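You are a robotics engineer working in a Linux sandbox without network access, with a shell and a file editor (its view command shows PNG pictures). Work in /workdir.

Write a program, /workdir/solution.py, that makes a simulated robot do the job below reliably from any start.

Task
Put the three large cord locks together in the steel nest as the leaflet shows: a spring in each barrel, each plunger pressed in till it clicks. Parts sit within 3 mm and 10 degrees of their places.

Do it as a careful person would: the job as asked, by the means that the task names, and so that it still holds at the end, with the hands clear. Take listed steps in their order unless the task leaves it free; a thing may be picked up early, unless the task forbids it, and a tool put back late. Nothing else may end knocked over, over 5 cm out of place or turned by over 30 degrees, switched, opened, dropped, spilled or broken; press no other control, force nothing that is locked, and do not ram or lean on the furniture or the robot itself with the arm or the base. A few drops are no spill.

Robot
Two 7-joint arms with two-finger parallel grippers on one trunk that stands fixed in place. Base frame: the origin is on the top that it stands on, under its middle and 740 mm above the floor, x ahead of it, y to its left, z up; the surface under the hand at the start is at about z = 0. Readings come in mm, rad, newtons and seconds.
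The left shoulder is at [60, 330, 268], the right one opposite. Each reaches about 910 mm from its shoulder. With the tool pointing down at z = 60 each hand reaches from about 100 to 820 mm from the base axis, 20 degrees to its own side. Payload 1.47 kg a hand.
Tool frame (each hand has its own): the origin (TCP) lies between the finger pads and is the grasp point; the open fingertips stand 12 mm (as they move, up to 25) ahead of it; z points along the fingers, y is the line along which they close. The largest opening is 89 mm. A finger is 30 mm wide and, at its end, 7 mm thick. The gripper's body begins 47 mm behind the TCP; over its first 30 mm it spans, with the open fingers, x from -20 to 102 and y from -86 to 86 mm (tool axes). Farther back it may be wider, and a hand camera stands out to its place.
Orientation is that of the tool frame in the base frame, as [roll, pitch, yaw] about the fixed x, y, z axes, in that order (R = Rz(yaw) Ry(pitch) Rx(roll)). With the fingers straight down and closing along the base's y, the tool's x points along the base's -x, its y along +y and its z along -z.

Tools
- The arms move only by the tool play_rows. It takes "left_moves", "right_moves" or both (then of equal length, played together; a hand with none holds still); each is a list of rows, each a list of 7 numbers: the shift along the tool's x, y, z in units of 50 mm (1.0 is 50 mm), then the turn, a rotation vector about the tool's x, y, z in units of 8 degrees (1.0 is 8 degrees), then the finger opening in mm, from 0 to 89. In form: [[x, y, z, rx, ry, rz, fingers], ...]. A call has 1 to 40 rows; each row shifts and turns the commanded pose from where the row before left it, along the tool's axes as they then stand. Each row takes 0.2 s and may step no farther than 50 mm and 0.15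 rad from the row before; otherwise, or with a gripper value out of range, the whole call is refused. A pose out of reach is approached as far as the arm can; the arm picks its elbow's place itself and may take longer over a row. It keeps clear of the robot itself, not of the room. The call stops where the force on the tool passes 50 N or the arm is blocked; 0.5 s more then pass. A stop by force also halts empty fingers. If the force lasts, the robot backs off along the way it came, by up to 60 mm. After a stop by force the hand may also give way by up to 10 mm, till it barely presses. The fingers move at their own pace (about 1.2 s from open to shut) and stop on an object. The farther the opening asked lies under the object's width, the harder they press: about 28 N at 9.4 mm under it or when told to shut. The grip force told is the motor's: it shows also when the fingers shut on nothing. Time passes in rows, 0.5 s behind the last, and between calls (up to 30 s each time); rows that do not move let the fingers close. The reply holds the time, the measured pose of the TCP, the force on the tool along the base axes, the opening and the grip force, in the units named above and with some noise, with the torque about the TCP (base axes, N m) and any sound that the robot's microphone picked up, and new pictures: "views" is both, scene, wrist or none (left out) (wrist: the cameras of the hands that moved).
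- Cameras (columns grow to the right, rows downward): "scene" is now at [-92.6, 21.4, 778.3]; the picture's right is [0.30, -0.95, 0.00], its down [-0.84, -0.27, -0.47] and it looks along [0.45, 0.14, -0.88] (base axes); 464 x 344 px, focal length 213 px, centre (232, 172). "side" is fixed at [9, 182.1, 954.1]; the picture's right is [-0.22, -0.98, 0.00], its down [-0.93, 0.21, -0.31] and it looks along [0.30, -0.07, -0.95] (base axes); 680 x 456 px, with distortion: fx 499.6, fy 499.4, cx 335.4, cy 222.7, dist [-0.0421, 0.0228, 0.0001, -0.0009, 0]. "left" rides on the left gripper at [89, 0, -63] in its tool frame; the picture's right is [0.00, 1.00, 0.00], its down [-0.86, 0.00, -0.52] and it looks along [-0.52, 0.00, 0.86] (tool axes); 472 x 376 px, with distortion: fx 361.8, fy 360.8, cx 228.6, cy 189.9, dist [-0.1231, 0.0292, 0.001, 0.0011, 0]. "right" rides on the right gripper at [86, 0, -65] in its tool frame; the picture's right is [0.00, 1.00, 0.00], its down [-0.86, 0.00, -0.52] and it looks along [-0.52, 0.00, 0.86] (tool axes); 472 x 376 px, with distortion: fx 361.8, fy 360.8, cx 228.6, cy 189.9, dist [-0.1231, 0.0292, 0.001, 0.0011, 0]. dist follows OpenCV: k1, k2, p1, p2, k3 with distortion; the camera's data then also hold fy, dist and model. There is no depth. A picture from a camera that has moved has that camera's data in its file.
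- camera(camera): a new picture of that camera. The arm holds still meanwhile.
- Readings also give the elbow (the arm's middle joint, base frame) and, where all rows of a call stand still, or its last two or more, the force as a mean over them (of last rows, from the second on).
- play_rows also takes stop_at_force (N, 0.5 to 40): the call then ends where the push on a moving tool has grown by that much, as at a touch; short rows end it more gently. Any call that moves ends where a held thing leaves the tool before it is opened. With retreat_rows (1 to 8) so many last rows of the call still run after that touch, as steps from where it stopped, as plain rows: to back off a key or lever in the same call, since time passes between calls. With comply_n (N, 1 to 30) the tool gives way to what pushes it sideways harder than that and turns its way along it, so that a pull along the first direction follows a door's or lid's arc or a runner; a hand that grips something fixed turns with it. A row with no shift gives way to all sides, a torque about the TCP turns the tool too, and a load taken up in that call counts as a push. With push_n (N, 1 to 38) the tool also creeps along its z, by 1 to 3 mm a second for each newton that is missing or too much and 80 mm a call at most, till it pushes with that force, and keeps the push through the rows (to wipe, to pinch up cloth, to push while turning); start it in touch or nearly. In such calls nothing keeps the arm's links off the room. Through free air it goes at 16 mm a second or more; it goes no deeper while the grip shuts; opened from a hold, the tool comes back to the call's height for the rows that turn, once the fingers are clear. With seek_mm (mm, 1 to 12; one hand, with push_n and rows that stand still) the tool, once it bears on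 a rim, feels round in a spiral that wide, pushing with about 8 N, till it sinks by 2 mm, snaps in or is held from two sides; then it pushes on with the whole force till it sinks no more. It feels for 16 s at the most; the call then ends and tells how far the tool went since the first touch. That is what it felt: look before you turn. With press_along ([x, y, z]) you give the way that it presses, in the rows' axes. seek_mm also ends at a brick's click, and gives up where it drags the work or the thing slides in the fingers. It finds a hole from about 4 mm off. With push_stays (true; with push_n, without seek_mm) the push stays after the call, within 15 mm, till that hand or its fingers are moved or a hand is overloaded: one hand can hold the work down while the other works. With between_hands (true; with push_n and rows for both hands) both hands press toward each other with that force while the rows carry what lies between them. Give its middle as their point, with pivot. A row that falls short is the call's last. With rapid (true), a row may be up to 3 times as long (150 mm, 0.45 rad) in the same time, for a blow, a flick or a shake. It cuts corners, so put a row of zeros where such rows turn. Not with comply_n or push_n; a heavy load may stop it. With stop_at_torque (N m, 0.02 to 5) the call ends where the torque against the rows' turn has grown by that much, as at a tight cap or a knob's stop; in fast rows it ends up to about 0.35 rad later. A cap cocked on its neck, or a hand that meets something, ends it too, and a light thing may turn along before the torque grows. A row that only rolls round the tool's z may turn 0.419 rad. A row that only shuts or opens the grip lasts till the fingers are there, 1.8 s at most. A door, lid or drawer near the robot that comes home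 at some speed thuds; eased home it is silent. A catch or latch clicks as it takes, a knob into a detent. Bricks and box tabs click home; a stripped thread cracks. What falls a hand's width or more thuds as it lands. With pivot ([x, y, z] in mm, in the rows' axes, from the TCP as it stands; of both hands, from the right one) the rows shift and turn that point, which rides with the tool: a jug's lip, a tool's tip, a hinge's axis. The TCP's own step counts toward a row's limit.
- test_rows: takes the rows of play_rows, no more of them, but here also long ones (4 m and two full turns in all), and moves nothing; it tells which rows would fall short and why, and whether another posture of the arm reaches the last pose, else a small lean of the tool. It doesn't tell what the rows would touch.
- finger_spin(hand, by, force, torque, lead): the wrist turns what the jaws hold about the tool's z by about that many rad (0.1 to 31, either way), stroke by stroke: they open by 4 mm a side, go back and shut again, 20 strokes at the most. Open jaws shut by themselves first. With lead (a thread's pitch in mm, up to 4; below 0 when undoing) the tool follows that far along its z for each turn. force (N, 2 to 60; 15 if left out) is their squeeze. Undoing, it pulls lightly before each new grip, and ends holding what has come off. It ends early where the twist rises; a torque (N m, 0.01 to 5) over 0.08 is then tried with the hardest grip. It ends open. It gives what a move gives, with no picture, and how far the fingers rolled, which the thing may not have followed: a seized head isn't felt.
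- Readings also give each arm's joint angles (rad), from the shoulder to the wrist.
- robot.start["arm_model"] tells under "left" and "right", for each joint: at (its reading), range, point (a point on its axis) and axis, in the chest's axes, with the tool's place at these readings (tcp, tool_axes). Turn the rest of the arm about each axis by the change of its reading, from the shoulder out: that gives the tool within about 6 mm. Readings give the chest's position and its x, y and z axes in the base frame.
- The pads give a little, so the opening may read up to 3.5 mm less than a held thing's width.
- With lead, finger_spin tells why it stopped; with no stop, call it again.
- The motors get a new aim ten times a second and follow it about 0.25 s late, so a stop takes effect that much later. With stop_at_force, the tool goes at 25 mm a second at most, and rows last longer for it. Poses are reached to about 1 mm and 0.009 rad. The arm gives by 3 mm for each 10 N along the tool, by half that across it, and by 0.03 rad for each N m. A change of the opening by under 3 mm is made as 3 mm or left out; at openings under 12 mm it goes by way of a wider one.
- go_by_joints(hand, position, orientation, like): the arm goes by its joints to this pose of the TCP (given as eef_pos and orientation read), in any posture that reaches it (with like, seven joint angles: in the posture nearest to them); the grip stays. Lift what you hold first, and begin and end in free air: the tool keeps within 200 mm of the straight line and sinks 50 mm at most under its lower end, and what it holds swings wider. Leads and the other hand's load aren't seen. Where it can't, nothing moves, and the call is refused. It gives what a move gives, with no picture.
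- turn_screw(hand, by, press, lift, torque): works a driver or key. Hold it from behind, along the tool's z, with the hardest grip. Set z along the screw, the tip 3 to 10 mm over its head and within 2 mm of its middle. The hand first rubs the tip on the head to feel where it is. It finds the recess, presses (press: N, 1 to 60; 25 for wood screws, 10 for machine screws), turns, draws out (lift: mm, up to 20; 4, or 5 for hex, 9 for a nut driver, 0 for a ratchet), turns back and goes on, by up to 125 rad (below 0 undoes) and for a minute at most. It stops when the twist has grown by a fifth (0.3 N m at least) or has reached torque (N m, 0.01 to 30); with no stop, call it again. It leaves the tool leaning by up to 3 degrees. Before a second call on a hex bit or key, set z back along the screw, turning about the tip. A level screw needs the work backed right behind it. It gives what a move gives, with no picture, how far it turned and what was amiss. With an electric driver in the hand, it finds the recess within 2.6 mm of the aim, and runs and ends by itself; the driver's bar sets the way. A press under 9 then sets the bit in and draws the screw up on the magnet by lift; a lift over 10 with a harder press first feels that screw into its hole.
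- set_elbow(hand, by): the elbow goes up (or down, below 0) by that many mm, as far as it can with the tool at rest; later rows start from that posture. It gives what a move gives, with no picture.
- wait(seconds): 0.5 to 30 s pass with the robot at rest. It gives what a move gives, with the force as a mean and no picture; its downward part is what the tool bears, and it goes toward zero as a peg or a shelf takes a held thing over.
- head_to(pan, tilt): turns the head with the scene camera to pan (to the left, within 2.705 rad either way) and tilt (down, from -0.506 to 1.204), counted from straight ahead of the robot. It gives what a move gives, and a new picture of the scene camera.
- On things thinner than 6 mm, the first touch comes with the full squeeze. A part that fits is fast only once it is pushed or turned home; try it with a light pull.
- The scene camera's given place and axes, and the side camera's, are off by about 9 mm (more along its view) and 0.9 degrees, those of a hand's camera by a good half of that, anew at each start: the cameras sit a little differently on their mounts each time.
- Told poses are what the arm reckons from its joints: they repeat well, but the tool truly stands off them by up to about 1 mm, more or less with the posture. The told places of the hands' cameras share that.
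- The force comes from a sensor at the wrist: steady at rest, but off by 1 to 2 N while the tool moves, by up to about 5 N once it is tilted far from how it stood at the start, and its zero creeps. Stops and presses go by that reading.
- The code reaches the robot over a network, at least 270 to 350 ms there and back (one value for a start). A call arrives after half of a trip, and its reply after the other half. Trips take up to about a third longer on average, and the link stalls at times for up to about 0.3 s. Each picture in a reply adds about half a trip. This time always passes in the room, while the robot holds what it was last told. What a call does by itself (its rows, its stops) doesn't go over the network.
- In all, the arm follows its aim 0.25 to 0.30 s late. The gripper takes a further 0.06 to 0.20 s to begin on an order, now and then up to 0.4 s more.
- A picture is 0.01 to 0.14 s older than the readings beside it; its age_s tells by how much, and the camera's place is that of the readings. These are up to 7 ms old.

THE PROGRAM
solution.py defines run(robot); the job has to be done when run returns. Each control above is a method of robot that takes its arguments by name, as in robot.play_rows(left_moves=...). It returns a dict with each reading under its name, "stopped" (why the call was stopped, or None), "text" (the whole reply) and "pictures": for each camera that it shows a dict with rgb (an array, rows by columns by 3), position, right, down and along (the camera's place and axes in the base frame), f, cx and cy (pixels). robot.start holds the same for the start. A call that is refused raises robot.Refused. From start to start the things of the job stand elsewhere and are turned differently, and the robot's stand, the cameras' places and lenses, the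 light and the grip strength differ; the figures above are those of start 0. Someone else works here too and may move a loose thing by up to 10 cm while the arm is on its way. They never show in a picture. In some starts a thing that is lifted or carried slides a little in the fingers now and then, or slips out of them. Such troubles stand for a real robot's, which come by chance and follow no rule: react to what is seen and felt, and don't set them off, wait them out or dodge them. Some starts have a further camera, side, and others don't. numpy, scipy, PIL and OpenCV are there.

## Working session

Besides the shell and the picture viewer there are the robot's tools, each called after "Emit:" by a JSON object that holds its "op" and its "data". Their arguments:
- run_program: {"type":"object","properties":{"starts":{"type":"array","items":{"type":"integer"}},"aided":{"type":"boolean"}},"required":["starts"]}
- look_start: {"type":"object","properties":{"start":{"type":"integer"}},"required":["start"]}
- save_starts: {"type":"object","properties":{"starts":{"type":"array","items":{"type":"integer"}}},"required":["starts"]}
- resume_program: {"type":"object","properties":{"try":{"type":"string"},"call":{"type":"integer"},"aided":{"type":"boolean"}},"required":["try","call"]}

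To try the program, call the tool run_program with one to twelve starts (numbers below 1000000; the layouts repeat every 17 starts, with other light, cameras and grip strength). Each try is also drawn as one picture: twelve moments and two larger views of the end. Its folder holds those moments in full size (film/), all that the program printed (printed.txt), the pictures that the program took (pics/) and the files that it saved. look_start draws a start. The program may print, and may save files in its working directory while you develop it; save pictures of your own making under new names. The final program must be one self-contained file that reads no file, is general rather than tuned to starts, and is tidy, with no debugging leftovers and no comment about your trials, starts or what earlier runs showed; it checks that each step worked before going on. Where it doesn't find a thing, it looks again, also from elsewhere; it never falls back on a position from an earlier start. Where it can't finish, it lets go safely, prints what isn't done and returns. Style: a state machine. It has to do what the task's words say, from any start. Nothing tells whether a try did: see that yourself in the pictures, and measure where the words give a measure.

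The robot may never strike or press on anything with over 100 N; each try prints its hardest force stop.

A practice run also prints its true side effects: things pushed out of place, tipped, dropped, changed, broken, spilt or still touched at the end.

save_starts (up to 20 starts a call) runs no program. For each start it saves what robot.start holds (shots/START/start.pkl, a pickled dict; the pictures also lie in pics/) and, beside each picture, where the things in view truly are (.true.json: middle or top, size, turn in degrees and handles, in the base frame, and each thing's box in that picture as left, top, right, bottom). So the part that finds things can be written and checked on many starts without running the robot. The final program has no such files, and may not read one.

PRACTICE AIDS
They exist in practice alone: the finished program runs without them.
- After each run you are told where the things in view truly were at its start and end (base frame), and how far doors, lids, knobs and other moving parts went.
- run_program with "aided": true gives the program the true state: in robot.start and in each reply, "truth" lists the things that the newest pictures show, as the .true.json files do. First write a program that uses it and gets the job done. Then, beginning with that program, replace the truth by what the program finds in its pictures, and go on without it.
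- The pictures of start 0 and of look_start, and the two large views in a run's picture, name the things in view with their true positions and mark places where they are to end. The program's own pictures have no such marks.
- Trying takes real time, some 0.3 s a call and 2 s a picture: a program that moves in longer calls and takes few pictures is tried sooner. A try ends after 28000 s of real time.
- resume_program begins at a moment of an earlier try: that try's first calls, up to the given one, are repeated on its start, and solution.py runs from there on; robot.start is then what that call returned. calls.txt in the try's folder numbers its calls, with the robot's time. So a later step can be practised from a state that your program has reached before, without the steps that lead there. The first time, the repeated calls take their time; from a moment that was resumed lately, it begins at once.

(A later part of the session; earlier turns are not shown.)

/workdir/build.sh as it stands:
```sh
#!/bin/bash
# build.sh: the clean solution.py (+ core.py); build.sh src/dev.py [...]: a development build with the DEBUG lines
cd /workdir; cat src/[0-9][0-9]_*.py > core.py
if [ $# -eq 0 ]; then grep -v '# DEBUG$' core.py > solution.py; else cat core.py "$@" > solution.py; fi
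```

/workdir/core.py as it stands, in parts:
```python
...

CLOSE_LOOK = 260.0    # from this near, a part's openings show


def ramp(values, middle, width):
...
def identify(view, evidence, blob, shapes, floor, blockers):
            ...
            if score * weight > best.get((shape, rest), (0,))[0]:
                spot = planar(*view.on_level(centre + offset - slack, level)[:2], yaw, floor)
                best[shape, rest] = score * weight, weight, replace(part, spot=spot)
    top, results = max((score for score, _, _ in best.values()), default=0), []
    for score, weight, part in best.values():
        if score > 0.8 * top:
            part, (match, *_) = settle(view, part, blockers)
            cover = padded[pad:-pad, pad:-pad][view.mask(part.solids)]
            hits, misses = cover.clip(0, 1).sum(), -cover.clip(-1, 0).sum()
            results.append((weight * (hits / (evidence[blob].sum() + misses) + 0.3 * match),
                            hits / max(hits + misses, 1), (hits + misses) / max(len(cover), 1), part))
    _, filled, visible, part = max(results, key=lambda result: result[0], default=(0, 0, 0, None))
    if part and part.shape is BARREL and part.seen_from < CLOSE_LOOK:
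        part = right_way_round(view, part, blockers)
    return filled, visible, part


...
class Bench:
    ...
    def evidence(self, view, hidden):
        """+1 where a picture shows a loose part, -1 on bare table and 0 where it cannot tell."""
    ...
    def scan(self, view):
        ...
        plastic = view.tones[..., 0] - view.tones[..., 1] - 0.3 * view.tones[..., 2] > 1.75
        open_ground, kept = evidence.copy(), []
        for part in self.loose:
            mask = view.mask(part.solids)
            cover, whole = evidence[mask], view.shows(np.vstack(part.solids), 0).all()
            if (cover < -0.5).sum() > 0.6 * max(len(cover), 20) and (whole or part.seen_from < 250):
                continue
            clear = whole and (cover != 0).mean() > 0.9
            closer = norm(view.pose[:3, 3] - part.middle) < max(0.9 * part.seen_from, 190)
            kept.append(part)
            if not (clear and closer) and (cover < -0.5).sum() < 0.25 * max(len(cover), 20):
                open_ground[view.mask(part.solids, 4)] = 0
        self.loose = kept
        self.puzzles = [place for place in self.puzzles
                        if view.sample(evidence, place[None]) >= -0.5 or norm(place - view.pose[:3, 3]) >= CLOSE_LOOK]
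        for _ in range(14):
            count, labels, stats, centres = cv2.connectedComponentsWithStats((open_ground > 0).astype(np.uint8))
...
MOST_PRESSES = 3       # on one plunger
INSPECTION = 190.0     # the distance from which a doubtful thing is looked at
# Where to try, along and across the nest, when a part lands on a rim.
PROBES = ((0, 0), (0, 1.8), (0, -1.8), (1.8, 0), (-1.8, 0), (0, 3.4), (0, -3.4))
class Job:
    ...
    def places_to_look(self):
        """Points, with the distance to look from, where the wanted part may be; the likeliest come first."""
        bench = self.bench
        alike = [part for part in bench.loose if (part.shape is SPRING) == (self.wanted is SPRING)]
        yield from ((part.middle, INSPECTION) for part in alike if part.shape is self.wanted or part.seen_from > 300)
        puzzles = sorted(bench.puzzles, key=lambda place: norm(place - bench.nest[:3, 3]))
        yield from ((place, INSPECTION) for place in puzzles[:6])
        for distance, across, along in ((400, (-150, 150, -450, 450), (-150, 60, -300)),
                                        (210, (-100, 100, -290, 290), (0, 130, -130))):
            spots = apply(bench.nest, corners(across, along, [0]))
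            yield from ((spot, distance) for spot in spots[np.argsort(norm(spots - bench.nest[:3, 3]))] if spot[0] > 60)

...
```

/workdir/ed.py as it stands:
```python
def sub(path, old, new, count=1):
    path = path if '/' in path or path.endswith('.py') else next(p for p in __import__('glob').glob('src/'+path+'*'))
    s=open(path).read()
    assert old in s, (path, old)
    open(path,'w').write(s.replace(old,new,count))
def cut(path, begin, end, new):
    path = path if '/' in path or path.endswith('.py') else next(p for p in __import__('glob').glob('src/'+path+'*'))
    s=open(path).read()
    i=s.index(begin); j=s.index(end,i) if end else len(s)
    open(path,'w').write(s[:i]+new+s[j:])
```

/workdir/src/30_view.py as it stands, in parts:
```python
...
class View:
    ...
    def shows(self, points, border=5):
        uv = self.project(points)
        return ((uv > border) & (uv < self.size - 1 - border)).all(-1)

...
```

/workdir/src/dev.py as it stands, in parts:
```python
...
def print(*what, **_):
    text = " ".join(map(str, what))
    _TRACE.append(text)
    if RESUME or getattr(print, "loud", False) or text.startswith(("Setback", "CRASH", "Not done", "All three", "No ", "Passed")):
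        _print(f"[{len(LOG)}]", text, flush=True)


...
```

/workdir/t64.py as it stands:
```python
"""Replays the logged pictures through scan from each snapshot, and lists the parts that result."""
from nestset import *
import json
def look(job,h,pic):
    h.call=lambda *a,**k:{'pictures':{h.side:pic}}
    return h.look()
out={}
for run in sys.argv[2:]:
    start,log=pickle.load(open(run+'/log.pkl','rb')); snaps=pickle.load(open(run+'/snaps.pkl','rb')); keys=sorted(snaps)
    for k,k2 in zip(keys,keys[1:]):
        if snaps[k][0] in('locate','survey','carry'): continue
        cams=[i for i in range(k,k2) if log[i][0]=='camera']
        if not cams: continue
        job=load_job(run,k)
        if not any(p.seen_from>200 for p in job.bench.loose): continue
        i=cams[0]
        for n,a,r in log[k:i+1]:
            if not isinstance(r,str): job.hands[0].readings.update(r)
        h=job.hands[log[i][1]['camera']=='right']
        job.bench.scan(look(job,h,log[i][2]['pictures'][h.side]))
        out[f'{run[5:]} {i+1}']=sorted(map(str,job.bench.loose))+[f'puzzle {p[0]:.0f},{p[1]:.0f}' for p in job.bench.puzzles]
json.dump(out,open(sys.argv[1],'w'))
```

```bash
cd /workdir && python3 t64.py /tmp/old.json runs/055_* runs/058_* runs/043_* > /dev/null 2>&1; sed -n 1,84p src/30_view.py | grep -n "def shows" -A8; python3 - <<'EOF'
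from ed import *
sub('40','''            hits, misses = cover.clip(0, 1).sum(), -cover.clip(-1, 0).sum()
            results.append((weight * (hits / (evidence[blob].sum() + misses) + 0.3 * match),
                            hits / max(hits + misses, 1), (hits + misses) / max(len(cover), 1), part))
''','''            hits, misses = cover.clip(0, 1).sum(), -cover.clip(-1, 0).sum()
            framed = view.shows(np.vstack(part.solids), 0).mean()
            results.append((weight * (hits / (evidence[blob].sum() + misses) + 0.3 * match),
                            hits / max(hits + misses, 1), framed * (hits + misses) / max(len(cover), 1), part))
''')
sub('40','''CLOSE_LOOK = 260.0    # from this near, a part's openings show
''','''CLOSE_LOOK = 260.0    # from this near, a part's openings show
INSPECTION = 190.0    # the distance from which a doubtful thing is looked at
''')
sub('80','''INSPECTION = 190.0     # the distance from which a doubtful thing is looked at
''','')
sub('50','''< max(0.9 * part.seen_from, 190)''','''< max(0.9 * part.seen_from, INSPECTION + 20)''')
sub('80','''        yield from ((part.middle, INSPECTION) for part in alike if part.shape is self.wanted or part.seen_from > 300)
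''','''        alike.sort(key=lambda part: (part.shape is not self.wanted, part.lying, -part.seen_from))
        yield from ((part.middle, INSPECTION) for part in alike)
''')
EOF
./build.sh && python3 lint.py 120 && python3 t64.py /tmp/new.json runs/055_* runs/058_* runs/043_* && python3 - <<'EOF'
import json,re
a,b=json.load(open('/tmp/old.json')),json.load(open('/tmp/new.json'))
def key(s): return re.sub(r'[-\d]+',lambda m:'',s)
n=0
for k in a:
    A,B=set(a[k])-set(b[k]),set(b[k])-set(a[k])
    if sorted(map(key,A))!=sorted(map(key,B)): print(k,sorted(A),'->',sorted(B)); n+=1
print(len(a),n)
EOF
```

```text
41:    def shows(self, points, border=5):
42-        uv = self.project(points)
43-        return ((uv > border) & (uv < self.size - 1 - border)).all(-1)
44-
45-    def on_level(self, uv, z):
46-        """Where the rays through these pixels meet the level z."""
47-        uv = np.asarray(uv, float)
48-        ray = np.concatenate([(uv - self.centre) / self.focal, np.ones_like(uv[..., :1])], -1)
49-        for _ in range(8):
unused local no_bias _hand
unused local no_bias _grasp
unused def __str__
unused local change_of_hands _grasp
undefined set() 2456 lines
055_start275 130 ['spring (flat) at (547, -83)'] -> ['puzzle 539,-86']
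055_start320 92 ['spring (flat) at (508, -67)'] -> ['puzzle 509,-72']
055_start320 117 ['barrel (flat) at (366, -262)'] -> ['spring (flat) at (356, -259)']
055_start321 140 ['spring (flat) at (538, -79)'] -> ['puzzle 534,-79']
055_start321 142 ['spring (flat) at (486, -20)', 'spring (flat) at (498, -32)'] -> ['puzzle 496,-40']
058_start368 55 ['spring (upright) at (449, -183)'] -> ['spring (flat) at (449, -182)']
058_start368 61 ['plunger (upright) at (272, 229)'] -> ['barrel (upright) at (275, 230)']
058_start368 97 ['plunger (upright) at (272, 229)'] -> ['barrel (upright) at (275, 231)']
043_start217 61 ['spring (flat) at (598, -29)', 'spring (upright) at (616, -38)'] -> ['puzzle 590,-27']
043_start219 151 ['plunger (flat) at (341, -222)', 'spring (flat) at (446, -263)'] -> ['plunger (flat) at (341, -223)', 'puzzle 449,-270']
043_start220 239 ['spring (flat) at (700, 240)'] -> ['puzzle 694,220', 'puzzle 694,240', 'spring (flat) at (174, -297)']
043_start220 264 ['plunger (flat) at (168, -304)', 'spring (flat) at (174, -297)'] -> ['plunger (flat) at (168, -303)']
043_start224 94 ['spring (upright) at (387, -251)'] -> []
043_start236 243 ['puzzle 567,-122', 'spring (flat) at (551, -95)'] -> ['puzzle 557,-112']
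435 14
```

```bash
cd /workdir && ./build.sh && md5sum solution.py && cp -r src bak/src_ctx13 && cp solution.py bak/solution_ctx13.py && python lint.py 120; wc -l solution.py
```

```text
5c4405593e650f592630b85568514f75  solution.py
unused local no_bias _grasp
unused local no_bias _hand
unused def __str__
unused local change_of_hands _grasp
undefined set() 2456 lines
2455 solution.py
```

Emit:
{"op": "run_program", "data": {"starts": [368,374,375,376,377,378,379,380,381,382,383,385]}}

```text
start 368: the program ran to its end; ended at 400 s after 213 calls; force stops 0; side effects: none; picture: runs/059_start368/film.png
truly, at the start (base frame, mm): large lock barrel middle [275.0, 230.0, 18.0], turned 153.0 degrees; large lock spring middle [319.0, 307.0, 7.0], turned -107.0 degrees; large lock barrel middle [320.0, 347.0, 18.0], turned 5.0 degrees; large lock spring middle [458.0, -18.0, 7.0], turned -79.0 degrees; large lock barrel middle [440.0, 98.0, 18.0], turned 88.0 degrees; large lock spring middle [449.0, -183.0, 7.0], turned 119.0 degrees; large lock plunger middle [479.0, -78.0, 6.0], turned -10.0 degrees; large lock plunger middle [434.0, -217.0, 6.0], turned -93.0 degrees; large lock plunger middle [178.0, -20.0, 6.0], turned -157.0 degrees; leaflet middle [618.0, 95.0, 133.0], turned -92.0 degrees; plunger rack middle [368.0, -65.0, 9.0], turned -90.0 degrees; barrel rack middle [368.0, 315.0, 9.0], turned -90.0 degrees
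truly, at the end (base frame, mm): large lock barrel middle [358.0, 125.0, 24.0], turned 89.0 degrees; large lock spring middle [358.0, 125.0, 17.0], turned 151.0 degrees; large lock barrel middle [358.0, 83.0, 24.0], turned -90.0 degrees; large lock spring middle [358.0, 167.0, 17.0], turned -31.0 degrees; large lock barrel middle [358.0, 167.0, 24.0], turned 90.0 degrees; large lock spring middle [358.0, 83.0, 17.0], turned 126.0 degrees; large lock plunger middle [358.0, 167.0, 40.0], turned 91.0 degrees; large lock plunger middle [358.0, 125.0, 40.0], turned -92.0 degrees; large lock plunger middle [358.0, 83.0, 40.0], turned -92.0 degrees; plunger rack middle [368.0, -65.0, 9.0], turned -90.0 degrees
All three cord locks are together.

start 374: the program ran to its end; ended at 410 s after 227 calls; force stops 0; side effects: none; picture: runs/059_start374/film.png
truly, at the start (base frame, mm): large lock barrel middle [296.0, 327.0, 18.0], turned 49.0 degrees; large lock spring middle [434.0, 88.0, 7.0], turned 46.0 degrees; large lock barrel middle [450.0, 184.0, 18.0], turned -175.0 degrees; large lock barrel middle [299.0, 83.0, 18.0], turned 155.0 degrees; large lock plunger middle [232.0, 188.0, 6.0], turned 7.0 degrees; large lock plunger middle [442.0, 247.0, 6.0], turned -54.0 degrees; large lock plunger middle [220.0, -154.0, 6.0], turned 104.0 degrees; leaflet middle [609.0, 97.0, 133.0], turned -85.0 degrees; plunger rack middle [368.0, -65.0, 9.0], turned -90.0 degrees; barrel rack middle [368.0, 315.0, 9.0], turned -90.0 degrees
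truly, at the end (base frame, mm): large lock barrel middle [358.0, 83.0, 24.0], turned -90.0 degrees; large lock spring middle [358.0, 167.0, 17.0], turned -26.0 degrees; large lock barrel middle [358.0, 125.0, 24.0], turned 91.0 degrees; large lock barrel middle [358.0, 167.0, 24.0], turned -90.0 degrees; large lock spring middle [358.0, 84.0, 17.0], turned 35.0 degrees; large lock plunger middle [358.0, 167.0, 40.0], turned 90.0 degrees; large lock plunger middle [358.0, 83.0, 40.0], turned -93.0 degrees; large lock plunger middle [358.0, 125.0, 40.0], turned 91.0 degrees
Setback in take: the fingers did not close on the plunger (flat) at (443, 247)
All three cord locks are together.

start 375: the program ran to its end; ended at 649 s after 350 calls; force stops 0; side effects: none; picture: runs/059_start375/film.png
truly, at the start (base frame, mm): large lock barrel middle [210.0, 85.0, 18.0], turned -123.0 degrees; large lock barrel middle [159.0, -127.0, 18.0], turned -19.0 degrees; large lock barrel middle [120.0, 51.0, 18.0], turned 155.0 degrees; large lock spring middle [346.0, -380.0, 7.0], turned 33.0 degrees; large lock plunger middle [334.0, 31.0, 6.0], turned 153.0 degrees; large lock plunger middle [346.0, -219.0, 6.0], turned -141.0 degrees; large lock plunger middle [216.0, -55.0, 6.0], turned -106.0 degrees; leaflet middle [496.0, -208.0, 133.0], turned -89.0 degrees; plunger rack middle [268.0, -365.0, 9.0], turned -90.0 degrees; barrel rack middle [268.0, 15.0, 9.0], turned -90.0 degrees
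truly, at the end (base frame, mm): large lock barrel middle [258.0, -217.0, 24.0], turned -90.0 degrees; large lock barrel middle [258.0, -133.0, 24.0], turned 90.0 degrees; large lock spring middle [258.0, -217.0, 17.0], turned 154.0 degrees; large lock barrel middle [258.0, -175.0, 24.0], turned 90.0 degrees; large lock plunger middle [258.0, -133.0, 40.0], turned -89.0 degrees; large lock plunger middle [258.0, -175.0, 40.0], turned -90.0 degrees; large lock plunger middle [258.0, -217.0, 40.0], turned -89.0 degrees
All three cord locks are together.

start 376: the program ran to its end; ended at 438 s after 237 calls; force stops 0; side effects: none; picture: runs/059_start376/film.png
truly, at the start (base frame, mm): large lock barrel middle [304.0, -249.0, 18.0], turned 25.0 degrees; large lock spring middle [518.0, -169.0, 7.0], turned 115.0 degrees; large lock barrel middle [360.0, -91.0, 18.0], turned -13.0 degrees; large lock spring middle [460.0, -356.0, 7.0], turned -64.0 degrees; large lock barrel middle [194.0, -78.0, 18.0], turned 25.0 degrees; large lock spring middle [404.0, -119.0, 7.0], turned -66.0 degrees; large lock plunger middle [374.0, -286.0, 6.0], turned -110.0 degrees; large lock plunger middle [607.0, -268.0, 6.0], turned -163.0 degrees; large lock plunger middle [273.0, -120.0, 6.0], turned 59.0 degrees; leaflet middle [566.0, -9.0, 133.0], turned -42.0 degrees; barrel rack middle [250.0, -12.0, 9.0], turned -45.0 degrees; plunger rack middle [518.0, -281.0, 9.0], turned -45.0 degrees
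truly, at the end (base frame, mm): large lock barrel middle [377.0, -153.0, 24.0], turned 135.0 degrees; large lock spring middle [377.0, -153.0, 17.0], turned 90.0 degrees; large lock barrel middle [347.0, -124.0, 24.0], turned -45.0 degrees; large lock spring middle [406.0, -182.0, 17.0], turned 79.0 degrees; large lock barrel middle [407.0, -183.0, 24.0], turned 135.0 degrees; large lock spring middle [347.0, -123.0, 17.0], turned 24.0 degrees; large lock plunger middle [377.0, -153.0, 40.0], turned -45.0 degrees; large lock plunger middle [347.0, -124.0, 40.0], turned -44.0 degrees; large lock plunger middle [407.0, -183.0, 40.0], turned -42.0 degrees
All three cord locks are together.

start 377: the program ran to its end; ended at 399 s after 223 calls; force stops 0; side effects: none; picture: runs/059_start377/film.png
truly, at the start (base frame, mm): large lock barrel middle [261.0, -151.0, 18.0], turned -155.0 degrees; large lock spring middle [481.0, -383.0, 7.0], turned 108.0 degrees; large lock barrel middle [379.0, -41.0, 18.0], turned -158.0 degrees; large lock spring middle [502.0, -151.0, 7.0], turned 25.0 degrees; large lock barrel middle [454.0, -146.0, 18.0], turned 154.0 degrees; large lock spring middle [654.0, -272.0, 7.0], turned 32.0 degrees; large lock plunger middle [378.0, -347.0, 6.0], turned -147.0 degrees; large lock plunger middle [387.0, -264.0, 6.0], turned -152.0 degrees; large lock plunger middle [326.0, -156.0, 6.0], turned -33.0 degrees; leaflet middle [569.0, 26.0, 133.0], turned -44.0 degrees; barrel rack middle [250.0, -12.0, 9.0], turned -45.0 degrees; plunger rack middle [518.0, -281.0, 9.0], turned -45.0 degrees
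truly, at the end (base frame, mm): large lock barrel middle [407.0, -183.0, 24.0], turned -44.0 degrees; large lock spring middle [378.0, -153.0, 17.0], turned -104.0 degrees; large lock barrel middle [377.0, -153.0, 24.0], turned -45.0 degrees; large lock spring middle [347.0, -124.0, 17.0], turned 163.0 degrees; large lock barrel middle [347.0, -124.0, 24.0], turned 135.0 degrees; large lock spring middle [407.0, -183.0, 17.0], turned -22.0 degrees; large lock plunger middle [407.0, -183.0, 40.0], turned -44.0 degrees; large lock plunger middle [377.0, -153.0, 40.0], turned -45.0 degrees; large lock plunger middle [347.0, -124.0, 40.0], turned -40.0 degrees
All three cord locks are together.

start 378: the program ran to its end; ended at 477 s after 253 calls; force stops 0; side effects: none; picture: runs/059_start378/film.png
truly, at the start (base frame, mm): large lock barrel middle [356.0, -184.0, 18.0], turned -87.0 degrees; large lock barrel middle [181.0, 124.0, 18.0], turned -179.0 degrees; large lock barrel middle [163.0, -186.0, 18.0], turned -164.0 degrees; large lock plunger middle [208.0, -10.0, 6.0], turned -180.0 degrees; large lock plunger middle [201.0, -160.0, 6.0], turned 171.0 degrees; large lock plunger middle [191.0, -271.0, 6.0], turned -113.0 degrees; leaflet middle [494.0, -207.0, 133.0], turned -94.0 degrees; barrel rack middle [268.0, 15.0, 9.0], turned -90.0 degrees; plunger rack middle [268.0, -365.0, 9.0], turned -90.0 degrees
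truly, at the end (base frame, mm): large lock barrel middle [258.0, -175.0, 24.0], turned -90.0 degrees; large lock barrel middle [258.0, -217.0, 24.0], turned -90.0 degrees; large lock barrel middle [258.0, -133.0, 24.0], turned -90.0 degrees; large lock plunger middle [258.0, -133.0, 40.0], turned -88.0 degrees; large lock plunger middle [258.0, -175.0, 40.0], turned -92.0 degrees; large lock plunger middle [258.0, -217.0, 40.0], turned -94.0 degrees
All three cord locks are together.

start 379: the program ran to its end; ended at 473 s after 269 calls; force stops 0; side effects: none; picture: runs/059_start379/film.png
truly, at the start (base frame, mm): large lock barrel middle [252.0, 440.0, 18.0], turned -104.0 degrees; large lock barrel middle [194.0, 271.0, 18.0], turned 84.0 degrees; large lock barrel middle [447.0, 341.0, 18.0], turned -33.0 degrees; large lock plunger middle [300.0, 125.0, 6.0], turned -26.0 degrees; large lock plunger middle [194.0, 83.0, 6.0], turned -59.0 degrees; large lock plunger middle [166.0, -40.0, 6.0], turned 170.0 degrees; leaflet middle [506.0, 95.0, 133.0], turned -92.0 degrees; plunger rack middle [268.0, -65.0, 9.0], turned -90.0 degrees; barrel rack middle [268.0, 315.0, 9.0], turned -90.0 degrees
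truly, at the end (base frame, mm): large lock barrel middle [258.0, 83.0, 24.0], turned 89.0 degrees; large lock barrel middle [258.0, 167.0, 24.0], turned 90.0 degrees; large lock barrel middle [258.0, 125.0, 24.0], turned -90.0 degrees; large lock plunger middle [258.0, 125.0, 40.0], turned -91.0 degrees; large lock plunger middle [258.0, 83.0, 40.0], turned -92.0 degrees; large lock plunger middle [258.0, 167.0, 40.0], turned -90.0 degrees; plunger rack middle [268.0, -65.0, 9.0], turned -90.0 degrees
All three cord locks are together.

start 380: the program ran to its end; ended at 408 s after 225 calls; force stops 0; side effects: none; picture: runs/059_start380/film.png
truly, at the start (base frame, mm): large lock barrel middle [385.0, -102.0, 18.0], turned 85.0 degrees; large lock spring middle [261.0, -107.0, 7.0], turned 69.0 degrees; large lock barrel middle [317.0, -168.0, 18.0], turned 157.0 degrees; large lock spring middle [568.0, -319.0, 7.0], turned 102.0 degrees; large lock barrel middle [413.0, -355.0, 18.0], turned -27.0 degrees; large lock spring middle [397.0, -66.0, 7.0], turned 150.0 degrees; large lock plunger middle [299.0, -231.0, 6.0], turned -126.0 degrees; large lock plunger middle [468.0, -97.0, 6.0], turned -51.0 degrees; large lock plunger middle [355.0, -23.0, 6.0], turned 20.0 degrees; leaflet middle [587.0, 0.0, 133.0], turned -41.0 degrees; plunger rack middle [568.0, -256.0, 9.0], turned -26.0 degrees; barrel rack middle [250.0, -12.0, 9.0], turned -45.0 degrees
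truly, at the end (base frame, mm): large lock barrel middle [347.0, -124.0, 24.0], turned 135.0 degrees; large lock spring middle [378.0, -154.0, 17.0], turned 9.0 degrees; large lock barrel middle [377.0, -153.0, 24.0], turned 135.0 degrees; large lock spring middle [407.0, -183.0, 17.0], turned 176.0 degrees; large lock barrel middle [407.0, -183.0, 24.0], turned -45.0 degrees; large lock spring middle [348.0, -124.0, 17.0], turned 105.0 degrees; large lock plunger middle [347.0, -124.0, 40.0], turned -45.0 degrees; large lock plunger middle [407.0, -183.0, 40.0], turned -43.0 degrees; large lock plunger middle [377.0, -153.0, 40.0], turned -43.0 degrees
All three cord locks are together.

start 381: the program ran to its end; ended at 419 s after 232 calls; force stops 0; side effects: none; picture: runs/059_start381/film.png
truly, at the start (base frame, mm): large lock barrel middle [470.0, 303.0, 18.0], turned 24.0 degrees; large lock barrel middle [320.0, 236.0, 18.0], turned 10.0 degrees; large lock barrel middle [221.0, 221.0, 18.0], turned -55.0 degrees; large lock plunger middle [449.0, 187.0, 6.0], turned 66.0 degrees; large lock plunger middle [245.0, 163.0, 6.0], turned -48.0 degrees; large lock plunger middle [465.0, -180.0, 6.0], turned -154.0 degrees; leaflet middle [627.0, 178.0, 133.0], turned -90.0 degrees; barrel rack middle [368.0, 315.0, 9.0], turned -90.0 degrees; plunger rack middle [368.0, -65.0, 9.0], turned -90.0 degrees
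truly, at the end (base frame, mm): large lock barrel middle [358.0, 125.0, 24.0], turned 90.0 degrees; large lock barrel middle [358.0, 83.0, 24.0], turned -90.0 degrees; large lock barrel middle [358.0, 167.0, 24.0], turned -90.0 degrees; large lock plunger middle [358.0, 83.0, 40.0], turned -90.0 degrees; large lock plunger middle [358.0, 167.0, 40.0], turned -90.0 degrees; large lock plunger middle [358.0, 125.0, 40.0], turned -90.0 degrees
All three cord locks are together.

start 382: the program ran to its end; ended at 420 s after 226 calls; force stops 0; side effects: none; picture: runs/059_start382/film.png
truly, at the start (base frame, mm): large lock barrel middle [143.0, -30.0, 18.0], turned -177.0 degrees; large lock barrel middle [302.0, -169.0, 18.0], turned -62.0 degrees; large lock spring middle [429.0, -47.0, 7.0], turned -117.0 degrees; large lock barrel middle [277.0, -219.0, 18.0], turned 35.0 degrees; large lock spring middle [436.0, -141.0, 7.0], turned 144.0 degrees; large lock plunger middle [466.0, -113.0, 6.0], turned -105.0 degrees; large lock plunger middle [357.0, -275.0, 6.0], turned -28.0 degrees; large lock plunger middle [327.0, -238.0, 6.0], turned 155.0 degrees; leaflet middle [566.0, 29.0, 133.0], turned -44.0 degrees; plunger rack middle [518.0, -281.0, 9.0], turned -45.0 degrees; barrel rack middle [250.0, -12.0, 9.0], turned -45.0 degrees
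truly, at the end (base frame, mm): large lock barrel middle [407.0, -183.0, 24.0], turned 135.0 degrees; large lock barrel middle [347.0, -124.0, 24.0], turned -45.0 degrees; large lock spring middle [407.0, -183.0, 17.0], turned -164.0 degrees; large lock barrel middle [377.0, -153.0, 24.0], turned 134.0 degrees; large lock plunger middle [347.0, -124.0, 40.0], turned -46.0 degrees; large lock plunger middle [377.0, -153.0, 40.0], turned -47.0 degrees; large lock plunger middle [407.0, -183.0, 40.0], turned -45.0 degrees
All three cord locks are together.

start 383: the program ran to its end; ended at 382 s after 221 calls; force stops 0; side effects: none; picture: runs/059_start383/film.png
truly, at the start (base frame, mm): large lock barrel middle [430.0, 170.0, 18.0], turned -93.0 degrees; large lock spring middle [409.0, -199.0, 7.0], turned 6.0 degrees; large lock barrel middle [429.0, 37.0, 18.0], turned -125.0 degrees; large lock barrel middle [426.0, 416.0, 18.0], turned -166.0 degrees; large lock spring middle [423.0, 4.0, 7.0], turned -170.0 degrees; large lock plunger middle [361.0, -213.0, 6.0], turned -119.0 degrees; large lock plunger middle [442.0, -129.0, 6.0], turned -80.0 degrees; large lock plunger middle [471.0, -81.0, 6.0], turned 158.0 degrees; plunger rack middle [368.0, -65.0, 9.0], turned -90.0 degrees; barrel rack middle [368.0, 315.0, 9.0], turned -90.0 degrees; leaflet middle [602.0, 212.0, 133.0], turned -88.0 degrees
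truly, at the end (base frame, mm): large lock barrel middle [358.0, 167.0, 24.0], turned -90.0 degrees; large lock barrel middle [358.0, 83.0, 24.0], turned -90.0 degrees; large lock barrel middle [358.0, 125.0, 24.0], turned 90.0 degrees; large lock plunger middle [358.0, 125.0, 40.0], turned -91.0 degrees; large lock plunger middle [358.0, 83.0, 40.0], turned -89.0 degrees; large lock plunger middle [358.0, 167.0, 40.0], turned -87.0 degrees; plunger rack middle [368.0, -65.0, 9.0], turned -90.0 degrees
All three cord locks are together.

start 385: the program ran to its end; ended at 373 s after 208 calls; force stops 0; side effects: none; picture: runs/059_start385/film.png
truly, at the start (base frame, mm): large lock barrel middle [275.0, 230.0, 18.0], turned 153.0 degrees; large lock barrel middle [320.0, 347.0, 18.0], turned 5.0 degrees; large lock spring middle [458.0, -18.0, 7.0], turned -79.0 degrees; large lock barrel middle [440.0, 98.0, 18.0], turned 88.0 degrees; large lock spring middle [449.0, -183.0, 7.0], turned 119.0 degrees; large lock plunger middle [479.0, -78.0, 6.0], turned -10.0 degrees; large lock plunger middle [434.0, -217.0, 6.0], turned -93.0 degrees; large lock plunger middle [178.0, -20.0, 6.0], turned -157.0 degrees; plunger rack middle [368.0, -65.0, 9.0], turned -90.0 degrees; leaflet middle [618.0, 95.0, 133.0], turned -92.0 degrees; barrel rack middle [368.0, 315.0, 9.0], turned -90.0 degrees
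truly, at the end (base frame, mm): large lock barrel middle [358.0, 125.0, 24.0], turned 90.0 degrees; large lock barrel middle [358.0, 83.0, 24.0], turned -90.0 degrees; large lock spring middle [358.0, 168.0, 17.0], turned -59.0 degrees; large lock barrel middle [358.0, 167.0, 24.0], turned 90.0 degrees; large lock spring middle [358.0, 83.0, 17.0], turned 35.0 degrees; large lock plunger middle [358.0, 167.0, 40.0], turned 91.0 degrees; large lock plunger middle [358.0, 125.0, 40.0], turned -90.0 degrees; large lock plunger middle [358.0, 83.0, 40.0], turned -90.0 degrees; plunger rack middle [368.0, -65.0, 9.0], turned -90.0 degrees
All three cord locks are together.
```

View /workdir/runs/059_start378/film.png

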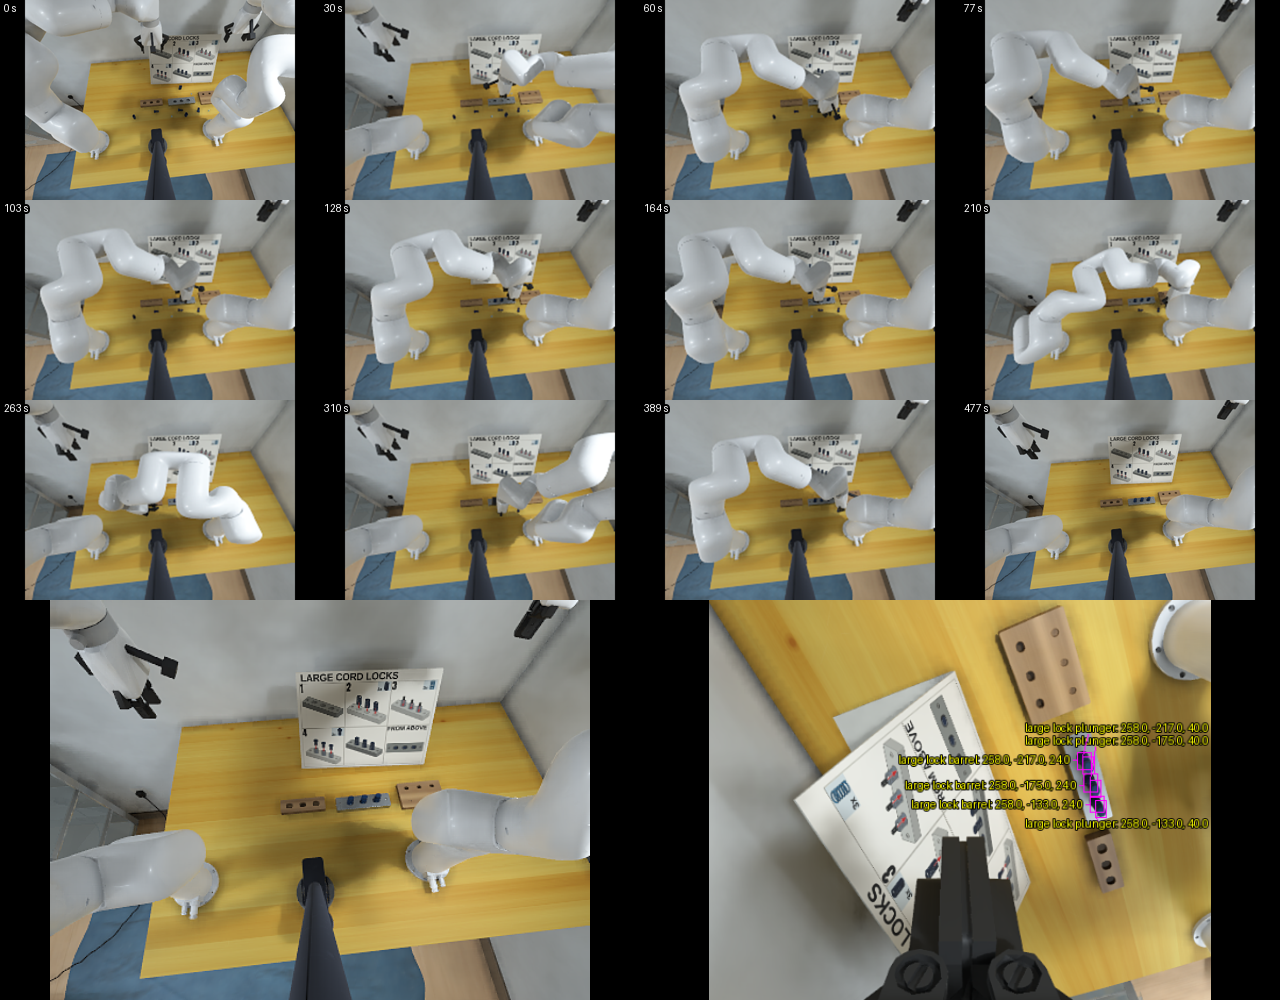

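```bash
cd /workdir && for s in 368 374 375 376 377 378 379 380 381 382 383 385; do echo "== $s: clicks $(grep -ci click runs/059_start$s/calls.txt) ; printed: $(cat runs/059_start$s/printed.txt | tr '\n' '|')"; done; ls runs/059_start378 runs/059_start378/pics | head -40; head -20 runs/059_start378/calls.txt; cat pics.py
```

```text
== 368: clicks 0 ; printed: All three cord locks are together.|
== 374: clicks 0 ; printed: Setback in take: the fingers did not close on the plunger (flat) at (443, 247)|All three cord locks are together.|
== 375: clicks 0 ; printed: All three cord locks are together.|
== 376: clicks 0 ; printed: All three cord locks are together.|
== 377: clicks 0 ; printed: All three cord locks are together.|
== 378: clicks 0 ; printed: All three cord locks are together.|
== 379: clicks 0 ; printed: All three cord locks are together.|
== 380: clicks 0 ; printed: All three cord locks are together.|
== 381: clicks 0 ; printed: All three cord locks are together.|
== 382: clicks 0 ; printed: All three cord locks are together.|
== 383: clicks 0 ; printed: All three cord locks are together.|
== 385: clicks 0 ; printed: All three cord locks are together.|
runs/059_start378:
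calls.txt
film
film.png
pics
printed.txt
solution.py

runs/059_start378/pics:
000_left.json
000_left.png
000_right.json
000_right.png
000_scene.json
000_scene.png
000_side.json
000_side.png
006_right.json
006_right.png
009_right.json
009_right.png
011_right.json
011_right.png
014_right.json
014_right.png
018_right.json
018_right.png
022_left.json
022_left.png
026_left.json
026_left.png
030_left.json
030_left.png
039_left.json
039_left.png
047_left.json
047_left.png
051_left.json
051_left.png
058_left.json
1 1.8 s play_rows
2 3.1 s play_rows
3 5.6 s go_by_joints
4 9.6 s go_by_joints
5 9.9 s camera
6 12.3 s go_by_joints
7 12.7 s camera
8 16.6 s go_by_joints
9 17.0 s camera
10 24.8 s go_by_joints
11 25.2 s camera
12 28.4 s go_by_joints
13 30.3 s play_rows
14 30.7 s camera
15 35.4 s go_by_joints
16 38.5 s go_by_joints
17 38.8 s camera
18 43.1 s go_by_joints
19 45.2 s play_rows
20 45.5 s camera
"""pics.py RUN first last [scale cols [x0 y0 x1 y1]]: plain pictures of a log"""
import sys,pickle,glob,numpy as np,cv2
run=sorted(glob.glob(f'runs/{sys.argv[1]}*'))[0]
start,log=pickle.load(open(run+'/log.pkl','rb'))
lo,hi=int(sys.argv[2]),int(sys.argv[3]); K=float(sys.argv[4]) if len(sys.argv)>4 else 1; C=int(sys.argv[5]) if len(sys.argv)>5 else 4
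box=list(map(int,sys.argv[6:10])) or [0,0,472,376]
ims=[]
for i,(n,a,r) in enumerate(log,1):
    if lo<=i<=hi and n=='camera':
        im=np.ascontiguousarray(list(r['pictures'].values())[0]['rgb'][box[1]:box[3],box[0]:box[2],::-1]).astype(np.uint8)
        im=cv2.resize(im,None,fx=K,fy=K,interpolation=cv2.INTER_CUBIC); cv2.putText(im,str(i),(3,15),0,0.5,(0,0,255),1); ims.append(im)
while len(ims)%C: ims.append(ims[0]*0)
cv2.imwrite('v/m.png',np.vstack([np.hstack(ims[i:i+C]) for i in range(0,len(ims),C)]))
```

```bash
cd /workdir && cat runs/059_start378/pics/058_left.json; cat > t80.py <<'E'
"""Crops of the nest from every hand picture that looks at it from near."""
import sys,glob,json,numpy as np,cv2
rows=[]
for arg in sys.argv[1:]:
    run,x,y=arg.split(','); P=np.array([float(x),float(y),30.])
    ims=[]
    for f in sorted(glob.glob(f'runs/{run}/pics/*.json')):
        if 'true' in f or not ('left' in f or 'right' in f): continue
        c=json.load(open(f)); c=c.get('camera',c) if isinstance(c.get('camera',None),dict) else c
        d=P-np.array(c['position']); z=d@c['along']
        if z<60 or z>260: continue
        u=c['cx']+c['f']*(d@c['right'])/z; v=c['cy']+c['f']*(d@c['down'])/z
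        if not(90<u<380 and 50<v<260): continue
        im=cv2.imread(f[:-5]+'.png'); r=int(62*c['f']/z)
        im=cv2.copyMakeBorder(im,400,400,400,400,0)
        cr=cv2.resize(im[int(v)+400-r:int(v)+400+r,int(u)+400-r:int(u)+400+r],(180,180),interpolation=cv2.INTER_AREA)
        cv2.putText(cr,run[-3:]+':'+f.split('/')[-1][:3],(3,14),0,0.45,(0,0,255),1); ims.append(cr)
    print(run,len(ims))
    idx=np.unique(np.linspace(0,len(ims)-1,16).round().astype(int)); ims=[ims[i] for i in idx]
    while len(ims)<16: ims.append(ims[0]*0)
    rows+= [np.hstack(ims[:8]),np.hstack(ims[8:])]
cv2.imwrite('v/m.png',np.vstack(rows))
E
python t80.py 059_start378,258,-175 059_start379,258,125 059_start381,358,125
```

```text
{"position": [257.3, -262.9, 186.6], "right": [-1.0, -0.002, -0.0036], "down": [-0.0035, 0.8548, 0.519], "along": [0.002, 0.519, -0.8548], "f": 361.8, "cx": 228.6, "cy": 189.9, "fy": 360.8, "dist": [-0.1231, 0.0292, 0.001, 0.0011, 0], "model": "radial", "age_s": 0.025}059_start378 21
059_start379 21
059_start381 19
```

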